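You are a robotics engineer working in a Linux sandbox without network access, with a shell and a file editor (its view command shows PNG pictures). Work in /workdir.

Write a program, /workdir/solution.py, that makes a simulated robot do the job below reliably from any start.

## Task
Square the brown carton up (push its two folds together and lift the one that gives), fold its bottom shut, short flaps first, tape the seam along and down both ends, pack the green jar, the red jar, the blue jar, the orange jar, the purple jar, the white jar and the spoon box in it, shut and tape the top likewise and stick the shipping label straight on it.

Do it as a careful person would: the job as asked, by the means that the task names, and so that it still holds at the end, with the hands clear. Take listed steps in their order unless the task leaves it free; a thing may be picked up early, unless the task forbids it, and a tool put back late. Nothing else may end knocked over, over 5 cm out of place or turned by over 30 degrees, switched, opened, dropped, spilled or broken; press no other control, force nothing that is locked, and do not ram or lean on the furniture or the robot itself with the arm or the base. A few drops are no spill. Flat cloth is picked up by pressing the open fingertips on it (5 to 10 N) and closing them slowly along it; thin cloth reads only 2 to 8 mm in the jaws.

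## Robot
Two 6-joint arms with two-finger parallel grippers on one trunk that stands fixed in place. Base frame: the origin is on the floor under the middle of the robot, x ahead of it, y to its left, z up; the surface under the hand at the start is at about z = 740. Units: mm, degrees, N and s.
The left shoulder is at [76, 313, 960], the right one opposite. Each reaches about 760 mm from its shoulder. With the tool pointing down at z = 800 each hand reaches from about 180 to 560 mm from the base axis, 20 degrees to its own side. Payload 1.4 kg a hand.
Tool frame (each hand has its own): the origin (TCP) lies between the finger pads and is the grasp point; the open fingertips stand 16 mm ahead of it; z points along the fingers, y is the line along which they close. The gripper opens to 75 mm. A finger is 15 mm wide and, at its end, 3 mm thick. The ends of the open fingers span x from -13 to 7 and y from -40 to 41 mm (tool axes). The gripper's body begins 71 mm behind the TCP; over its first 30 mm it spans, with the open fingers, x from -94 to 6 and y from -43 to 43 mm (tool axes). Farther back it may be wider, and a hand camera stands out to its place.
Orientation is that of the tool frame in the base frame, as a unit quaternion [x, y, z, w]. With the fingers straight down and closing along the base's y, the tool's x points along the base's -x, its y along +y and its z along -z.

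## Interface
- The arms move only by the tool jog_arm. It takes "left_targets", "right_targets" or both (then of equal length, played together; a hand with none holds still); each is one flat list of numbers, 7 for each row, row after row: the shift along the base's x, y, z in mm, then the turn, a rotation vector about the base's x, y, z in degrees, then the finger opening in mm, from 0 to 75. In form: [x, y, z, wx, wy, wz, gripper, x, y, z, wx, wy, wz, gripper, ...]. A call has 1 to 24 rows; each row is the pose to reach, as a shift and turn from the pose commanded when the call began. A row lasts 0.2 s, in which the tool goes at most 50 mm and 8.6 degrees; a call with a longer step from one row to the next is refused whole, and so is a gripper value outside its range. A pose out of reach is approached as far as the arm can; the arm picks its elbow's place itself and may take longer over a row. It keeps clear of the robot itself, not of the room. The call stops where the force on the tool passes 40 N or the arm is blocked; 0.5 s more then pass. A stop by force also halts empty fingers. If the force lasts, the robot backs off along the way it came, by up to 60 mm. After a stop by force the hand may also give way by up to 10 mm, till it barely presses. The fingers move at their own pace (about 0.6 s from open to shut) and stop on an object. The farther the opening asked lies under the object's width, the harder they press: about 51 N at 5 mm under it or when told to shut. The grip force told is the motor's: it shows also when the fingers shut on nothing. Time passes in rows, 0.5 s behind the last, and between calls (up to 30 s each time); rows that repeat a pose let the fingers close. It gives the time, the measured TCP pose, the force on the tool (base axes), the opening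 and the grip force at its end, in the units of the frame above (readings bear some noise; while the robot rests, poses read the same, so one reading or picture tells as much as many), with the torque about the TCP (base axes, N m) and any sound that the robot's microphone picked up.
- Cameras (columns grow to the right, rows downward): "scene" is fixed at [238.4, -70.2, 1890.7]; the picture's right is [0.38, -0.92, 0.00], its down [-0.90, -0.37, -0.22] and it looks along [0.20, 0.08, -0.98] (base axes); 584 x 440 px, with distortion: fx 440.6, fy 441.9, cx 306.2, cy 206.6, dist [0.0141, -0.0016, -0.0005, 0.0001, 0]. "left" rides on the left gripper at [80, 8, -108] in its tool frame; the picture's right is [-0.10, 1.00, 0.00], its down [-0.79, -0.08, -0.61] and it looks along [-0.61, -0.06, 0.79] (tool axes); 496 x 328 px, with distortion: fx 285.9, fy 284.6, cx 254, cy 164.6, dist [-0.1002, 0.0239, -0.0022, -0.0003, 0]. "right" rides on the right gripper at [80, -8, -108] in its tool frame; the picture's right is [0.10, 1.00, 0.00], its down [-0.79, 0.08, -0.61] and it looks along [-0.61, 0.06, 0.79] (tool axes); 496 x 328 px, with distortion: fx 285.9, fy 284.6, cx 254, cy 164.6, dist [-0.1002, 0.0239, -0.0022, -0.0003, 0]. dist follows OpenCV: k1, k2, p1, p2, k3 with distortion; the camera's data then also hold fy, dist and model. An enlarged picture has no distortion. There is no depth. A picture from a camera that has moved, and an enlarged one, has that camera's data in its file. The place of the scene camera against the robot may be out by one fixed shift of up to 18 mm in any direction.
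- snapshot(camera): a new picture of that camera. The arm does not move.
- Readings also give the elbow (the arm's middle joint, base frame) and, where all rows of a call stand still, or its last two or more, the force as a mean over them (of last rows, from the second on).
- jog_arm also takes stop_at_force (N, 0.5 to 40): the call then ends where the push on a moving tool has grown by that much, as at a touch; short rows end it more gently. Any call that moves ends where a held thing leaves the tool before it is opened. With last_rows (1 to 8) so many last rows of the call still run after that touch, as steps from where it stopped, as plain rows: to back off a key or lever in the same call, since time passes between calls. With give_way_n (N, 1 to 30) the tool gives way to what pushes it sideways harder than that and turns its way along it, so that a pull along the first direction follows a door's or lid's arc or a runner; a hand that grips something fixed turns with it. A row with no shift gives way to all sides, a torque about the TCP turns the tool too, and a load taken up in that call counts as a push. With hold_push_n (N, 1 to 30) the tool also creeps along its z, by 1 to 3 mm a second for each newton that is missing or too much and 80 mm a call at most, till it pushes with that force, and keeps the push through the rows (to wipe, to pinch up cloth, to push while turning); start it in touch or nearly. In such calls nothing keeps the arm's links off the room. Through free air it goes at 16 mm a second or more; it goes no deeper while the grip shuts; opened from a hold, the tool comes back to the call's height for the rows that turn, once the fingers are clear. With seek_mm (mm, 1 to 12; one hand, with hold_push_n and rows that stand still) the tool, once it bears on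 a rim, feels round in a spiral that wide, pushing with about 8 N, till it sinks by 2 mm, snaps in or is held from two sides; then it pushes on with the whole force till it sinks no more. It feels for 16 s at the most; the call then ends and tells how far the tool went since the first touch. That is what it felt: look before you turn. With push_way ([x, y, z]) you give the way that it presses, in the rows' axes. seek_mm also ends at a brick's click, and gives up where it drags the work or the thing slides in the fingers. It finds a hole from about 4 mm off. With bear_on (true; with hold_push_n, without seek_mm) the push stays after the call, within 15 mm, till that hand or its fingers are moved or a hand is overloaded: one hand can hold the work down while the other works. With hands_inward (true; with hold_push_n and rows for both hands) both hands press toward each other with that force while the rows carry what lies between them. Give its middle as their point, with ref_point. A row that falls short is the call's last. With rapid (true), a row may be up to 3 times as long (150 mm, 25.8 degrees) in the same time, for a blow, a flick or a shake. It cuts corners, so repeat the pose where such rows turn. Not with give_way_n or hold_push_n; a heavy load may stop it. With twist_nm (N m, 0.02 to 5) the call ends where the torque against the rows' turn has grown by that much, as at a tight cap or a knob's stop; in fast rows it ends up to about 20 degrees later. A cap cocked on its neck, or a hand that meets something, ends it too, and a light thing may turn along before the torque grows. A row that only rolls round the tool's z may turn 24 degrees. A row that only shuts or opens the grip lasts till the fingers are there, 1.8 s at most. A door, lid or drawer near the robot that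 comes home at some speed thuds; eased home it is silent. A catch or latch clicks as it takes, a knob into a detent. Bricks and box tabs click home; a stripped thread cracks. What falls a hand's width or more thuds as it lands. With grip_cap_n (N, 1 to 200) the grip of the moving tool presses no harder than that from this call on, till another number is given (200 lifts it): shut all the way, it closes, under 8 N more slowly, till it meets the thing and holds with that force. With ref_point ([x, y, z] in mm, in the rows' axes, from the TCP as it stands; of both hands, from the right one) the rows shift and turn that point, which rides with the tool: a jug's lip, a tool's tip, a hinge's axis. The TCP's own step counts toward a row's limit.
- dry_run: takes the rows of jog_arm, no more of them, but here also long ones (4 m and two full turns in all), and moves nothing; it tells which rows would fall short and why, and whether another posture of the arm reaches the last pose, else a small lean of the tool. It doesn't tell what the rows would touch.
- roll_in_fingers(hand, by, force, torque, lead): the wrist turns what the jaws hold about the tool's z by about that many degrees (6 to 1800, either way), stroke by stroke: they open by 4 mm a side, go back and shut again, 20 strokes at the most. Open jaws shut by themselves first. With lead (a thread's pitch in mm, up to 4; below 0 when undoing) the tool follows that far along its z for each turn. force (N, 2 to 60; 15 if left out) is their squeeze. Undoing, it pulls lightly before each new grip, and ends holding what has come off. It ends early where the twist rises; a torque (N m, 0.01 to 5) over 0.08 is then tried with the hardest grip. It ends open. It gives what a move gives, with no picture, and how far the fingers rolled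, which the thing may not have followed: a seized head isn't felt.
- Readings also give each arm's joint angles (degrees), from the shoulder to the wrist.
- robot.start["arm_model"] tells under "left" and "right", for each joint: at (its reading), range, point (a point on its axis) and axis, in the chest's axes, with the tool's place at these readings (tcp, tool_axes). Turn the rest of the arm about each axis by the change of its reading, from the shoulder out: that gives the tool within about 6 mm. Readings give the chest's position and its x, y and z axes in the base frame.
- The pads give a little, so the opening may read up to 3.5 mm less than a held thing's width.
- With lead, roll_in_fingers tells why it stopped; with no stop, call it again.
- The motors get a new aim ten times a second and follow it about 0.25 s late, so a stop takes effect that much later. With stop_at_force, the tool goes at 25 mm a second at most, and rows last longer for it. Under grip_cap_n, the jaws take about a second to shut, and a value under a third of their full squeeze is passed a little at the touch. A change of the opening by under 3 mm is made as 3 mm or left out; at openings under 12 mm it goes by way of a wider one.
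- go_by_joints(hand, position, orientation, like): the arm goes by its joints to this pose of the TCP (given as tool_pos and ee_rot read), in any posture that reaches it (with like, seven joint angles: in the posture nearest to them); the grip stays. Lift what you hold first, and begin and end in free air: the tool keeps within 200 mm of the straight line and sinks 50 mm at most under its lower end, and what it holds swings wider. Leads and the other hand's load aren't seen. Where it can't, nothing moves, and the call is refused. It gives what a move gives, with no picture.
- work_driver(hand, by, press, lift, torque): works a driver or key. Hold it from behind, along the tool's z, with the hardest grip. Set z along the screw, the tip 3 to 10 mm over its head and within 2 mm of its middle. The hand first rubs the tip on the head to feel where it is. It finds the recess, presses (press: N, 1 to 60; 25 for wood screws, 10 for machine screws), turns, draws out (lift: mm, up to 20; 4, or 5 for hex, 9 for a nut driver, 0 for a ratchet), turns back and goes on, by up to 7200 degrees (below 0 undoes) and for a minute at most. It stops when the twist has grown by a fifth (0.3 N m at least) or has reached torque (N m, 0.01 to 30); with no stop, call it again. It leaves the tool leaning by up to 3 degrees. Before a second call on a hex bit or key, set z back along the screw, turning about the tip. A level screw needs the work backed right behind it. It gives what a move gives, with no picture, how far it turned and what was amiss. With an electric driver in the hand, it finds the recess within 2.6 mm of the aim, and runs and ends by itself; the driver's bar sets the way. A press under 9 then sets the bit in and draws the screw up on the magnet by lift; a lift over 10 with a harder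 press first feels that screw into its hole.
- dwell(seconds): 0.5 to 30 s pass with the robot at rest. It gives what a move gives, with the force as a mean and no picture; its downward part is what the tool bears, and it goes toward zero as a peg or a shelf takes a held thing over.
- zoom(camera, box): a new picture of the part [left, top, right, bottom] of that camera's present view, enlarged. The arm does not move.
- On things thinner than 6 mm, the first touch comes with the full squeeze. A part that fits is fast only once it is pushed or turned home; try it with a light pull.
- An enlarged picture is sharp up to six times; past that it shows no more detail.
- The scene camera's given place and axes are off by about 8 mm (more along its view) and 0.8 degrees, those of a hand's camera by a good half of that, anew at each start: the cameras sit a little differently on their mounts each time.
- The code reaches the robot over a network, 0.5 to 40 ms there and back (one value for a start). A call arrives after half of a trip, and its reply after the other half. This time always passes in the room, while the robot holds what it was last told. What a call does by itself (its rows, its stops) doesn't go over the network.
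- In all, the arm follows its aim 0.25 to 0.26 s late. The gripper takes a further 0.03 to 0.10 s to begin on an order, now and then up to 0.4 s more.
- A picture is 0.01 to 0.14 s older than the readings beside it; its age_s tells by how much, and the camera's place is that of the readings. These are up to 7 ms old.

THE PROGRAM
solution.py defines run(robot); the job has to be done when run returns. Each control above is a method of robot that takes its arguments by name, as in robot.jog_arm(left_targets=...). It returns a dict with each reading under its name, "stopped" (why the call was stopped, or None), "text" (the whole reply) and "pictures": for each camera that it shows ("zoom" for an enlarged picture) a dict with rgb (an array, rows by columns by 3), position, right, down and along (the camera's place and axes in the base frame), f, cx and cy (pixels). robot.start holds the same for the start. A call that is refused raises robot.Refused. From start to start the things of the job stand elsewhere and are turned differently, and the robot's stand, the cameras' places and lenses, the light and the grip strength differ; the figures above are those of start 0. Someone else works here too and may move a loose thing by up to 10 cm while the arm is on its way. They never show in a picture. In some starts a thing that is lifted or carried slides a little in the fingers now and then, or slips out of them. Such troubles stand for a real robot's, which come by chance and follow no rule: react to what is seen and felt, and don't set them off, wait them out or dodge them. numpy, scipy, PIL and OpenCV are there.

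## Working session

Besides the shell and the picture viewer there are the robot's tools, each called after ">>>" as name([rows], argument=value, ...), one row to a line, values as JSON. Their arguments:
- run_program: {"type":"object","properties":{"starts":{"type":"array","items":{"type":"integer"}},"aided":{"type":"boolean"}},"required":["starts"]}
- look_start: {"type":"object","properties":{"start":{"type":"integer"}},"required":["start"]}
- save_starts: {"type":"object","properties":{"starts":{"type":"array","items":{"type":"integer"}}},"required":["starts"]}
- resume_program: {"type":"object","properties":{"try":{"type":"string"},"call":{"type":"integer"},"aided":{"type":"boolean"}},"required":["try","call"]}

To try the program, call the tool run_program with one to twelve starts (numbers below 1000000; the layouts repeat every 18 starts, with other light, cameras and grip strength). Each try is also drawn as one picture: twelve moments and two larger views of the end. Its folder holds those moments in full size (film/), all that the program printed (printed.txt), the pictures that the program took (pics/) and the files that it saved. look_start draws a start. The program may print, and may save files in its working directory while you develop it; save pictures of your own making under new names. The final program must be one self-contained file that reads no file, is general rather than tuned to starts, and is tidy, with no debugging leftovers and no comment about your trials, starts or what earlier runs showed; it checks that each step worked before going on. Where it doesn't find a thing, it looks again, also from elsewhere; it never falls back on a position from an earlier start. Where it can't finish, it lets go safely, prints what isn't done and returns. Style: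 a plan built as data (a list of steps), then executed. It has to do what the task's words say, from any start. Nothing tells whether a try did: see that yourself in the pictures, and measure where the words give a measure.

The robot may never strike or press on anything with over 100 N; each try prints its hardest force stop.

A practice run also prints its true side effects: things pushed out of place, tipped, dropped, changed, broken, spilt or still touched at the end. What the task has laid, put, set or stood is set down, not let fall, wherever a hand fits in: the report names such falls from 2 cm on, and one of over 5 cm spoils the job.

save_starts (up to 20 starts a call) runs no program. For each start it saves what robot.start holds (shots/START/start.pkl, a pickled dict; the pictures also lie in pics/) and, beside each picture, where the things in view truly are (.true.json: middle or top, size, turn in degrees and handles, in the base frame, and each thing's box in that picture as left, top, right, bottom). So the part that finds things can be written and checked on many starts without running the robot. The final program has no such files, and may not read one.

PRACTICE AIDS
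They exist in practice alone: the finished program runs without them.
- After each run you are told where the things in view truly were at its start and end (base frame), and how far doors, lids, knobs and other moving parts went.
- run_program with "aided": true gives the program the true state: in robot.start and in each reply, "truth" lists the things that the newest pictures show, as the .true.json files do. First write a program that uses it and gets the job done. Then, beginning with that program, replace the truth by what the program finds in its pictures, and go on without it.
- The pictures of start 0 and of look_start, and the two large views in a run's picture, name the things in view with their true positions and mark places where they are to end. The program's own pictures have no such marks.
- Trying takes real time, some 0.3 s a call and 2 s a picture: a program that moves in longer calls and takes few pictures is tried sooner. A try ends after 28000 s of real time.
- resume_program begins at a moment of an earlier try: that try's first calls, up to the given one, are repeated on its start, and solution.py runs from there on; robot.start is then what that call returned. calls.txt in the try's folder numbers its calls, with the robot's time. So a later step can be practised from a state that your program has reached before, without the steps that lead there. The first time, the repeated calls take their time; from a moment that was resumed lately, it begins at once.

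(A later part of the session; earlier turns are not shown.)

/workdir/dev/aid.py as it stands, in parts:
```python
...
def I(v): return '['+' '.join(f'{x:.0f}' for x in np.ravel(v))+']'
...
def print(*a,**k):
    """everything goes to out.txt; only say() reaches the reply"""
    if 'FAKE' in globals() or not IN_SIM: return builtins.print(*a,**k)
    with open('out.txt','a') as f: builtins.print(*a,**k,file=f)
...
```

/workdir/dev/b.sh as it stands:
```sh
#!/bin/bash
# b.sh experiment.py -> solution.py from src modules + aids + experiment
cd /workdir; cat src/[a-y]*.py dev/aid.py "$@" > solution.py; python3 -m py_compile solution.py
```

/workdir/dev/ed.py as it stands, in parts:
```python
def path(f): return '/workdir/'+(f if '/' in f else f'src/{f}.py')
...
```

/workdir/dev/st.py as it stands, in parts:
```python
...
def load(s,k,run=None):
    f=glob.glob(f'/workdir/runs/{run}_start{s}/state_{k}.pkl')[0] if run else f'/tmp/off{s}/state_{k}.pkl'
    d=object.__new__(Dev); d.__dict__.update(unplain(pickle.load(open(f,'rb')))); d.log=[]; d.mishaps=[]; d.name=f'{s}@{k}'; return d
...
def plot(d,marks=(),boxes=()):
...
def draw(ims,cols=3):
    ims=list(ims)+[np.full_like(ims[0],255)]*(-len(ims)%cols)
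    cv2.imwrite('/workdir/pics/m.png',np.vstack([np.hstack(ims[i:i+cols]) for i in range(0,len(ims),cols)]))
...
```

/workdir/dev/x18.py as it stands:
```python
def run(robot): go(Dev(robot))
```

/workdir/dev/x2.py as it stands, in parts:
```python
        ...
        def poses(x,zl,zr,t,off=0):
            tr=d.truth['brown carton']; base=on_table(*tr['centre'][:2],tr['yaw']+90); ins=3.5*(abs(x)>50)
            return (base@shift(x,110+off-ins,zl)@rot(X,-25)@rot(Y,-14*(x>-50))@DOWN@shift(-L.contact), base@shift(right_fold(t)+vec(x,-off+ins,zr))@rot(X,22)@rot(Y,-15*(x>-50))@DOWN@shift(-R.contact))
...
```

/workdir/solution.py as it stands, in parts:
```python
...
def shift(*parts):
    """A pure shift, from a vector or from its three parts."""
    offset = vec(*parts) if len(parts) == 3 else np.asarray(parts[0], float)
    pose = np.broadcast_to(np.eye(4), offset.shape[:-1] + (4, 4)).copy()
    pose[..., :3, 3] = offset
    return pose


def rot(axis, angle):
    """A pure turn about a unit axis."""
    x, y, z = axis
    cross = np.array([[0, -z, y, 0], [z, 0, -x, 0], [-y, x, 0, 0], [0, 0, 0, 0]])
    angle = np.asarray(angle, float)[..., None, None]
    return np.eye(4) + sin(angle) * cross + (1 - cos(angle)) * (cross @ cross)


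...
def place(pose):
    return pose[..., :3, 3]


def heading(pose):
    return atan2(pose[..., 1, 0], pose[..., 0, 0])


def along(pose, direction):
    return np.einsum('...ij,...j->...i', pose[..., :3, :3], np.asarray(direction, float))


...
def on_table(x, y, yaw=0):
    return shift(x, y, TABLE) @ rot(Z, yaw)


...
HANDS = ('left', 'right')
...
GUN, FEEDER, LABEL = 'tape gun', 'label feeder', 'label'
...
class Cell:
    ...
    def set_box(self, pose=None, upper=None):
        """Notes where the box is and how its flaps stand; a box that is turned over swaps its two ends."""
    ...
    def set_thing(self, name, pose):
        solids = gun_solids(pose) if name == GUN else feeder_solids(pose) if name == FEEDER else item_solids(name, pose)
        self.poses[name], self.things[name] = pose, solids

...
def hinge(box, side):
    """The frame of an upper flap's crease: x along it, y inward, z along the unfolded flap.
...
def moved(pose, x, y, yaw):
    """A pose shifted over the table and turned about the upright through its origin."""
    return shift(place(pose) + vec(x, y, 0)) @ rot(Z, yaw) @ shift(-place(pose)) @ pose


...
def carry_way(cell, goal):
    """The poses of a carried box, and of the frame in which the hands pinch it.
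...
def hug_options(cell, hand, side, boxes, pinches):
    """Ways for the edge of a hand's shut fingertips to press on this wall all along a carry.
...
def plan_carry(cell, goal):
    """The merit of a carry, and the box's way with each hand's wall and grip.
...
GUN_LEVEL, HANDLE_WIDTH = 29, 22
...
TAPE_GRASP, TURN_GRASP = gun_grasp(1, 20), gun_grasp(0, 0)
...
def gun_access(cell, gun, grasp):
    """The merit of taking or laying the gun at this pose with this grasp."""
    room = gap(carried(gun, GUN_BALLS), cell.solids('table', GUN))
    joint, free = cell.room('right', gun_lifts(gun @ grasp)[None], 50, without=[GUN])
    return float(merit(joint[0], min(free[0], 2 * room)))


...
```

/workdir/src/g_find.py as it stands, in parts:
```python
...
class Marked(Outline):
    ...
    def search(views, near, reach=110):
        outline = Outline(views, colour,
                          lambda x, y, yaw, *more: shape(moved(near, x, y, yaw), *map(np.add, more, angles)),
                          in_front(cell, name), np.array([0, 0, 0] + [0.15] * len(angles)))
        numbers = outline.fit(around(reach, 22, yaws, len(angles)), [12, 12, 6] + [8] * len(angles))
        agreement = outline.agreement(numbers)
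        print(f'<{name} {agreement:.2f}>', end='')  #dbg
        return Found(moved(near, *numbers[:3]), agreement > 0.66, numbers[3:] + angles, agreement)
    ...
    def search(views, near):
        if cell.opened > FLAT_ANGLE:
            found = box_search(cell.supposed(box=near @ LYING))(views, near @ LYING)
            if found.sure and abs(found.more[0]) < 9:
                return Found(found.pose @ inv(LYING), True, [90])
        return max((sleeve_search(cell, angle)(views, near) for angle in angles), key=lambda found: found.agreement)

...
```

View /workdir/pics/m.png

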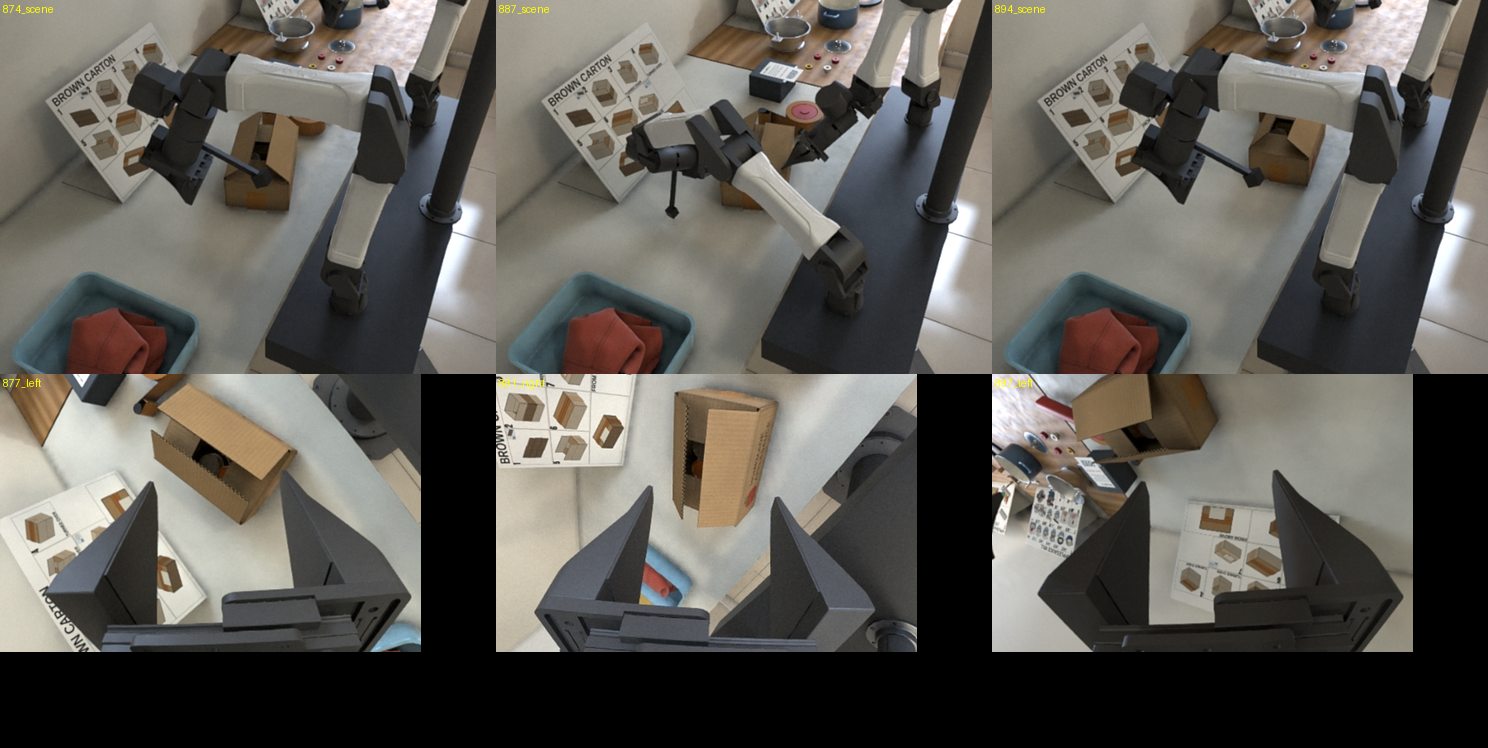

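```bash
cd /workdir; dev/b.sh dev/x18.py; ls runs/*/state_18.pkl | sed 's/runs.//; s/.state.*//' | awk -F_start '{printf "%s(L%d) ", $0, $2%18}'; cat > /tmp/t4.py <<'E'
import sys; sys.path.insert(0,'/workdir/dev'); sys.path.insert(0,'/workdir')
from st import *
import solution as S, numpy as np, glob, builtins
P=builtins.print
f=sorted(glob.glob('/workdir/runs/*_start62/state_18.pkl')+glob.glob('/workdir/runs/*_start26/state_18.pkl'))[-1]; run,s=f.split('/')[-2].split('_start')
d=load(s,18,run); P(I(place(d.box)),heading(d.box),d.upper,I(place(d.poses[GUN])),heading(d.poses[GUN]))
old=d.box
g=on_table(358,-369,58)@shift(-92.7,-17.8,GUN_LEVEL); d.set_thing(GUN,g)
d.set_box(shift(349,-167,place(old)[2])@rot(Z,98))
P('gun access',gun_access(d,g,TURN_GRASP),gun_access(d,g,TAPE_GRASP))
for goal in (moved(d.box,30,60,0),moved(d.box,60,0,0),moved(d.box,0,60,0),moved(d.box,50,100,20)):
    boxes,pinches=carry_way(d,goal); P('goal',plan_carry(d,goal)[0])
    for side in range(4):
        P('  side',side,I(place(hinge(d.box,side))),[(h[0],o,z,round(float(x[0].merit),1)) for h in HANDS for o in (0,-45,45) for z in (0,30) for x in [hug_options(d,h,side,boxes,pinches@shift(along(rot(Z,90*side),o*Y)+z*Z))] if x])
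draw([plot(d)])
E
cd /tmp; time python3 /tmp/t4.py
```

```text
062_start1(L1) 062_start17(L17) 063_start19(L1) 063_start27(L9) 063_start30(L12) 064_start24(L6) 064_start25(L7) 068_start56(L2) 068_start59(L5) 068_start61(L7) 068_start62(L8) 068_start66(L12) 068_start71(L17) 069_start75(L3) 069_start76(L4) 069_start82(L10) 069_start87(L15) 069_start88(L16) 070_start101(L11) 070_start104(L14) 070_start105(L15) 070_start106(L16) 070_start90(L0) 070_start93(L3) 070_start99(L9) [393 -42 789] 107.74999999999996 (np.float64(90.0), np.float64(49.0), np.float64(90.0), np.float64(49.0)) [318 -417 769] 52.99999999999999
gun access -inf -inf
goal -inf
  side 0 [334 -58 831] [('l', 0, 0, 2.2), ('l', 0, 30, 2.2), ('l', -45, 0, 2.2), ('l', -45, 30, 2.2), ('l', 45, 0, 2.2), ('l', 45, 30, 2.2), ('r', 0, 0, 1.6), ('r', 0, 30, 1.8), ('r', -45, 0, 2.1), ('r', -45, 30, 2.1)]
  side 1 [275 -177 835] []
  side 2 [364 -276 831] [('r', 0, 30, 2.2), ('r', -45, 30, 2.2), ('r', 45, 30, 2.2)]
  side 3 [423 -157 835] []
goal -inf
  side 0 [334 -58 831] [('l', 0, 0, 2.2), ('l', 0, 30, 2.2), ('l', -45, 0, 2.2), ('l', -45, 30, 2.2), ('l', 45, 0, 2.2), ('l', 45, 30, 2.2), ('r', 0, 0, 2.0), ('r', 0, 30, 1.9), ('r', -45, 0, 2.2), ('r', -45, 30, 2.2), ('r', 45, 0, 1.1), ('r', 45, 30, 1.9)]
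  side 1 [275 -177 835] []
  side 2 [364 -276 831] [('r', 0, 30, 2.2), ('r', -45, 30, 2.2), ('r', 45, 30, 2.2)]
  side 3 [423 -157 835] []
goal -inf
  side 0 [334 -58 831] [('l', 0, 0, 2.2), ('l', 0, 30, 2.2), ('l', -45, 0, 2.2), ('l', -45, 30, 2.2), ('l', 45, 0, 2.2), ('l', 45, 30, 2.2), ('r', 0, 0, 1.7), ('r', 0, 30, 1.8), ('r', -45, 0, 2.1), ('r', -45, 30, 2.1)]
  side 1 [275 -177 835] []
  side 2 [364 -276 831] [('r', 0, 30, 2.2), ('r', -45, 30, 2.2), ('r', 45, 30, 2.2)]
  side 3 [423 -157 835] [('l', 45, 30, 1.3)]
goal -inf
  side 0 [334 -58 831] [('l', 0, 0, 2.2), ('l', 0, 30, 2.2), ('l', -45, 0, 2.2), ('l', -45, 30, 2.2), ('l', 45, 0, 2.2), ('l', 45, 30, 2.2), ('r', 0, 30, 2.1), ('r', -45, 0, 2.1), ('r', -45, 30, 2.1), ('r', 45, 0, 1.2), ('r', 45, 30, 1.9)]
  side 1 [275 -177 835] []
  side 2 [364 -276 831] [('r', 0, 30, 2.2), ('r', -45, 30, 2.2), ('r', 45, 30, 2.2)]
  side 3 [423 -157 835] [('l', 45, 30, 0.9)]
real	0m3.817s
user	0m3.608s
sys	0m0.242s
```

View /workdir/pics/m.png

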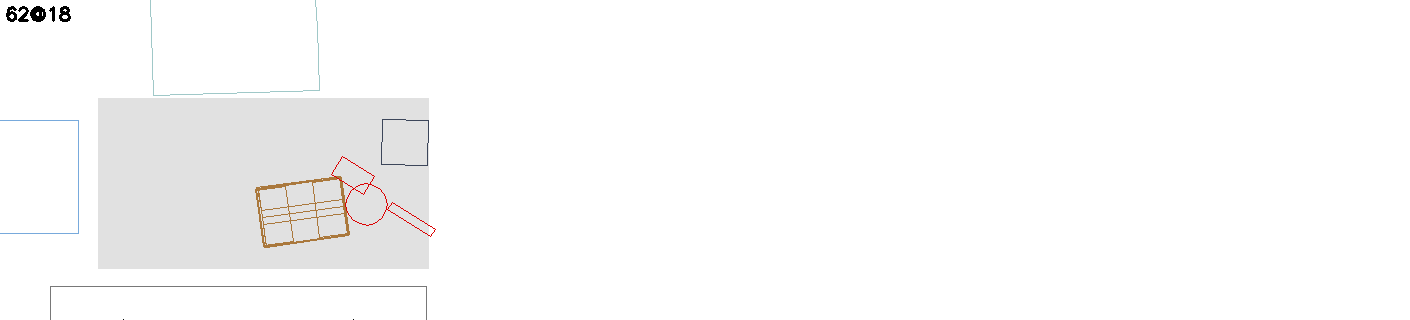

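```bash
cd /workdir; cat > /tmp/t5.py <<'E'
import glob,re
for f in sorted(glob.glob('/workdir/runs/06[89]_*/out.txt')+glob.glob('/workdir/runs/070_*/out.txt')):
    step=0; last=None; prev=None
    for l in open(f):
        if l.startswith('=='): step=int(l.split()[1])
        m=re.search(r"carry \[([-\d ]+)\] \[([-\d]+)\] \{'left': (\d), 'right': (\d)\} (.*)",l)
        if m: last=m; start=prev
        m=re.search(r"box \[([-\d ]+)\] \[([-\d]+)\]",l)
        if m:
            prev=m
            if last and step>=8:
                a=list(map(int,last[1].split())); b=list(map(int,m[1].split())); e=[b[0]-a[0],b[1]-a[1],(int(m[2])-int(last[2])+90)%180-90]
                if int(last[3])%2 or max(map(abs,e))>10: print(f.split('/')[-2],step,'sides',last[3],last[4],'from',start[1],start[2],'to',last[1],last[2],'err',e,re.findall(r'[-\d.]+(?=\))',last[5]))
            last=None
E
python3 /tmp/t5.py
```

```text
068_start56 18 sides 3 1 from 382 38 789 108 to 460 20 789 146 err [-110, -21, -43] ['1.38', '1.34']
068_start56 18 sides 3 1 from 436 54 789 129 to 480 0 789 154 err [-3, 5, 0] ['2.15', '2.16']
068_start59 18 sides 3 1 from 439 -38 789 121 to 460 -80 789 146 err [-2, 2, -2] ['2.11', '2.18']
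068_start61 18 sides 3 1 from 393 -23 789 110 to 380 -80 789 162 err [0, 4, -3] ['1.82', '1.71']
068_start61 18 sides 3 1 from 380 -76 789 159 to 380 -80 789 162 err [0, 4, -2] ['2.22', '2.17']
068_start61 18 sides 3 1 from 380 -76 789 160 to 380 -80 789 162 err [0, 4, -1] ['2.22', '2.17']
068_start62 18 sides 3 1 from 393 -42 789 108 to 440 -40 789 146 err [-3, 2, 0] ['1.24', '1.56']
068_start66 18 sides 3 1 from 396 -43 789 109 to 420 -40 789 146 err [-97, -128, -46] ['1.88', '1.85']
068_start66 18 sides 3 1 from 358 -6 789 113 to 420 -40 789 146 err [-2, 2, 0] ['2.13', '2.05']
068_start71 18 sides 3 1 from 398 0 789 107 to 460 20 789 154 err [-64, -66, -47] ['0.91', '1.15']
068_start71 18 sides 3 1 from 396 -46 789 107 to 460 20 789 154 err [-65, -159, -54] ['1.78', '1.26']
068_start71 18 sides 3 1 from 454 35 789 120 to 440 -60 789 146 err [-4, 14, -8] ['1.73', '2.15']
069_start75 18 sides 3 1 from 420 98 789 125 to 460 0 789 154 err [-2, 4, 0] ['2.14', '2.13']
069_start75 19 sides 3 1 from 462 4 789 154 to 440 80 789 126 err [6, 1, 3] ['2.13', '2.0']
069_start76 18 sides 3 1 from 417 -40 789 110 to 440 -40 789 138 err [0, 6, -3] ['1.54', '2.16']
069_start76 18 sides 3 1 from 440 -34 789 135 to 440 -40 789 138 err [0, 4, -1] ['2.17', '2.2']
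069_start82 18 sides 3 1 from 440 98 789 130 to 440 60 789 154 err [-1, 7, -3] ['2.14', '2.15']
069_start82 18 sides 3 1 from 439 67 789 151 to 440 60 789 154 err [2, 2, -1] ['2.21', '2.17']
069_start87 18 sides 3 1 from 462 -122 789 127 to 460 -80 789 146 err [4, 0, 0] ['1.8', '2.21']
069_start87 19 sides 3 1 from 464 -80 789 146 to 460 20 789 118 err [4, -2, 2] ['1.64', '2.16']
069_start88 18 sides 3 1 from 504 -17 789 135 to 500 -80 789 146 err [-1, 2, -1] ['2.13', '2.22']
069_start88 19 sides 3 1 from 500 -78 789 145 to 480 -40 789 118 err [8, -4, 6] ['1.41', '2.21']
070_start101 18 sides 3 1 from 458 -40 789 135 to 480 0 789 146 err [-1, 0, 2] ['2.17', '2.15']
070_start101 20 sides 3 1 from 479 0 789 148 to 400 120 789 114 err [6, -2, 2] ['1.76', '1.73']
070_start104 18 sides 3 1 from 498 18 789 121 to 500 0 789 146 err [1, 2, 0] ['1.29', '2.23']
070_start104 19 sides 3 1 from 500 1 789 146 to 500 20 789 134 err [4, -5, 7] ['2.13', '2.22']
070_start104 19 sides 3 1 from 504 15 789 141 to 500 20 789 134 err [5, -4, 7] ['2.13', '2.23']
070_start105 18 sides 3 1 from 458 -118 789 128 to 460 -80 789 146 err [0, 0, 0] ['2.11', '2.21']
070_start93 18 sides 3 1 from 420 78 789 128 to 420 40 789 154 err [-2, 2, 0] ['2.15', '2.14']
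070_start99 18 sides 3 1 from 378 98 789 116 to 420 60 789 162 err [-48, 20, -56] ['2.12', '1.77']
070_start99 18 sides 3 1 from 413 98 789 132 to 420 60 789 162 err [1, 3, -2] ['2.17', '2.17']
```

```bash
cd /workdir; ls; cat src/l_handle.py; wc -l src/*.py
```

```text
__pycache__
dev
pics
runs
shots
solution.py
src
start0


# ---------------------------------------------------------------------------------------------
# Picking things up and setting them down
# ---------------------------------------------------------------------------------------------

def holds_on(arm):
    return -6 - arm.load.width / 8 < arm.width - arm.load.width < 6


def pick_up(cell, hand, load):
    """From the start of the load's way, goes down it, grips and comes up again."""
    arm = cell.arms[hand]
    cell.move(speed=15, hold=1, **{hand: map(Aim, load.way[1:])})
    if abs(cell.grip(hand, 0, load.grip) - load.width) > 6:
        cell.grip(hand, load.opening)
        raise Trouble(f'the hand missed the {load.name}')
    arm.load = load
    cell.handled.add(load.name)
    cell.lost.discard(load.name)
    del cell.things[load.name]
    cell.move(speed=14, **{hand: map(Aim, load.way[::-1])})
    held_rep(cell, hand, 'lifted')  #dbg


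def put_down(cell, hand, way, opening, way_out):
    """From the start of a way, goes down it till the load stands, which may hang lower than it was taken."""
    arm, load = cell.arms[hand], cell.arms[hand].load
    held_rep(cell, hand, 'carried')  #dbg
    high = (place(way - way[-1])[:, 2] > 30).sum()
    cell.move(speed=18, hold=1, **{hand: map(Aim, way[1:high])})
    cell.move(speed=5, hold=1, stop_at_force=22, **{hand: map(Aim, way[high:])})
    cell.st('down', [hand])  #dbg
    expect(holds_on(arm), f'the {load.name} slipped out of the hand')
    expect(norm(place(arm.pose - way[-1])) < 20, f'something is in the way of the {load.name}')
    arm.load = NO_LOAD
    cell.grip(hand, opening)
    cell.set_thing(load.name, way[-1] @ inv(load.grasp))
    cell.move(speed=15, grip_cap_n=FULL_GRIP, **{hand: map(Aim, way_out)})


def put_back(cell, hand):
    """Sets the load down where it was taken, or, if it has been lost, notes where to look for it."""
    arm, load = cell.arms[hand], cell.arms[hand].load
    if holds_on(arm):
        cell.travel(hand, load.way[0])
        put_down(cell, hand, load.way, load.opening, load.way[-2::-1])
    else:
        taken, lost = (pose @ inv(load.grasp) for pose in (load.way[-1], arm.pose))
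        cell.set_thing(load.name, moved(taken, *place(lost - taken)[:2], wrap(heading(lost) - heading(taken))))
        cell.lost.add(load.name)
        arm.load = NO_LOAD


   200 src/a_geometry.py
   132 src/b_arm.py
   406 src/c_motion.py
    65 src/d_carton.py
   199 src/e_sight.py
   130 src/f_calibrate.py
   410 src/g_find.py
   176 src/h_survey.py
    54 src/l_handle.py
   456 src/m_fold.py
   236 src/n_tape.py
   243 src/o_pack.py
   116 src/p_label.py
   291 src/q_steps.py
    75 src/r_plan.py
  3189 total
```

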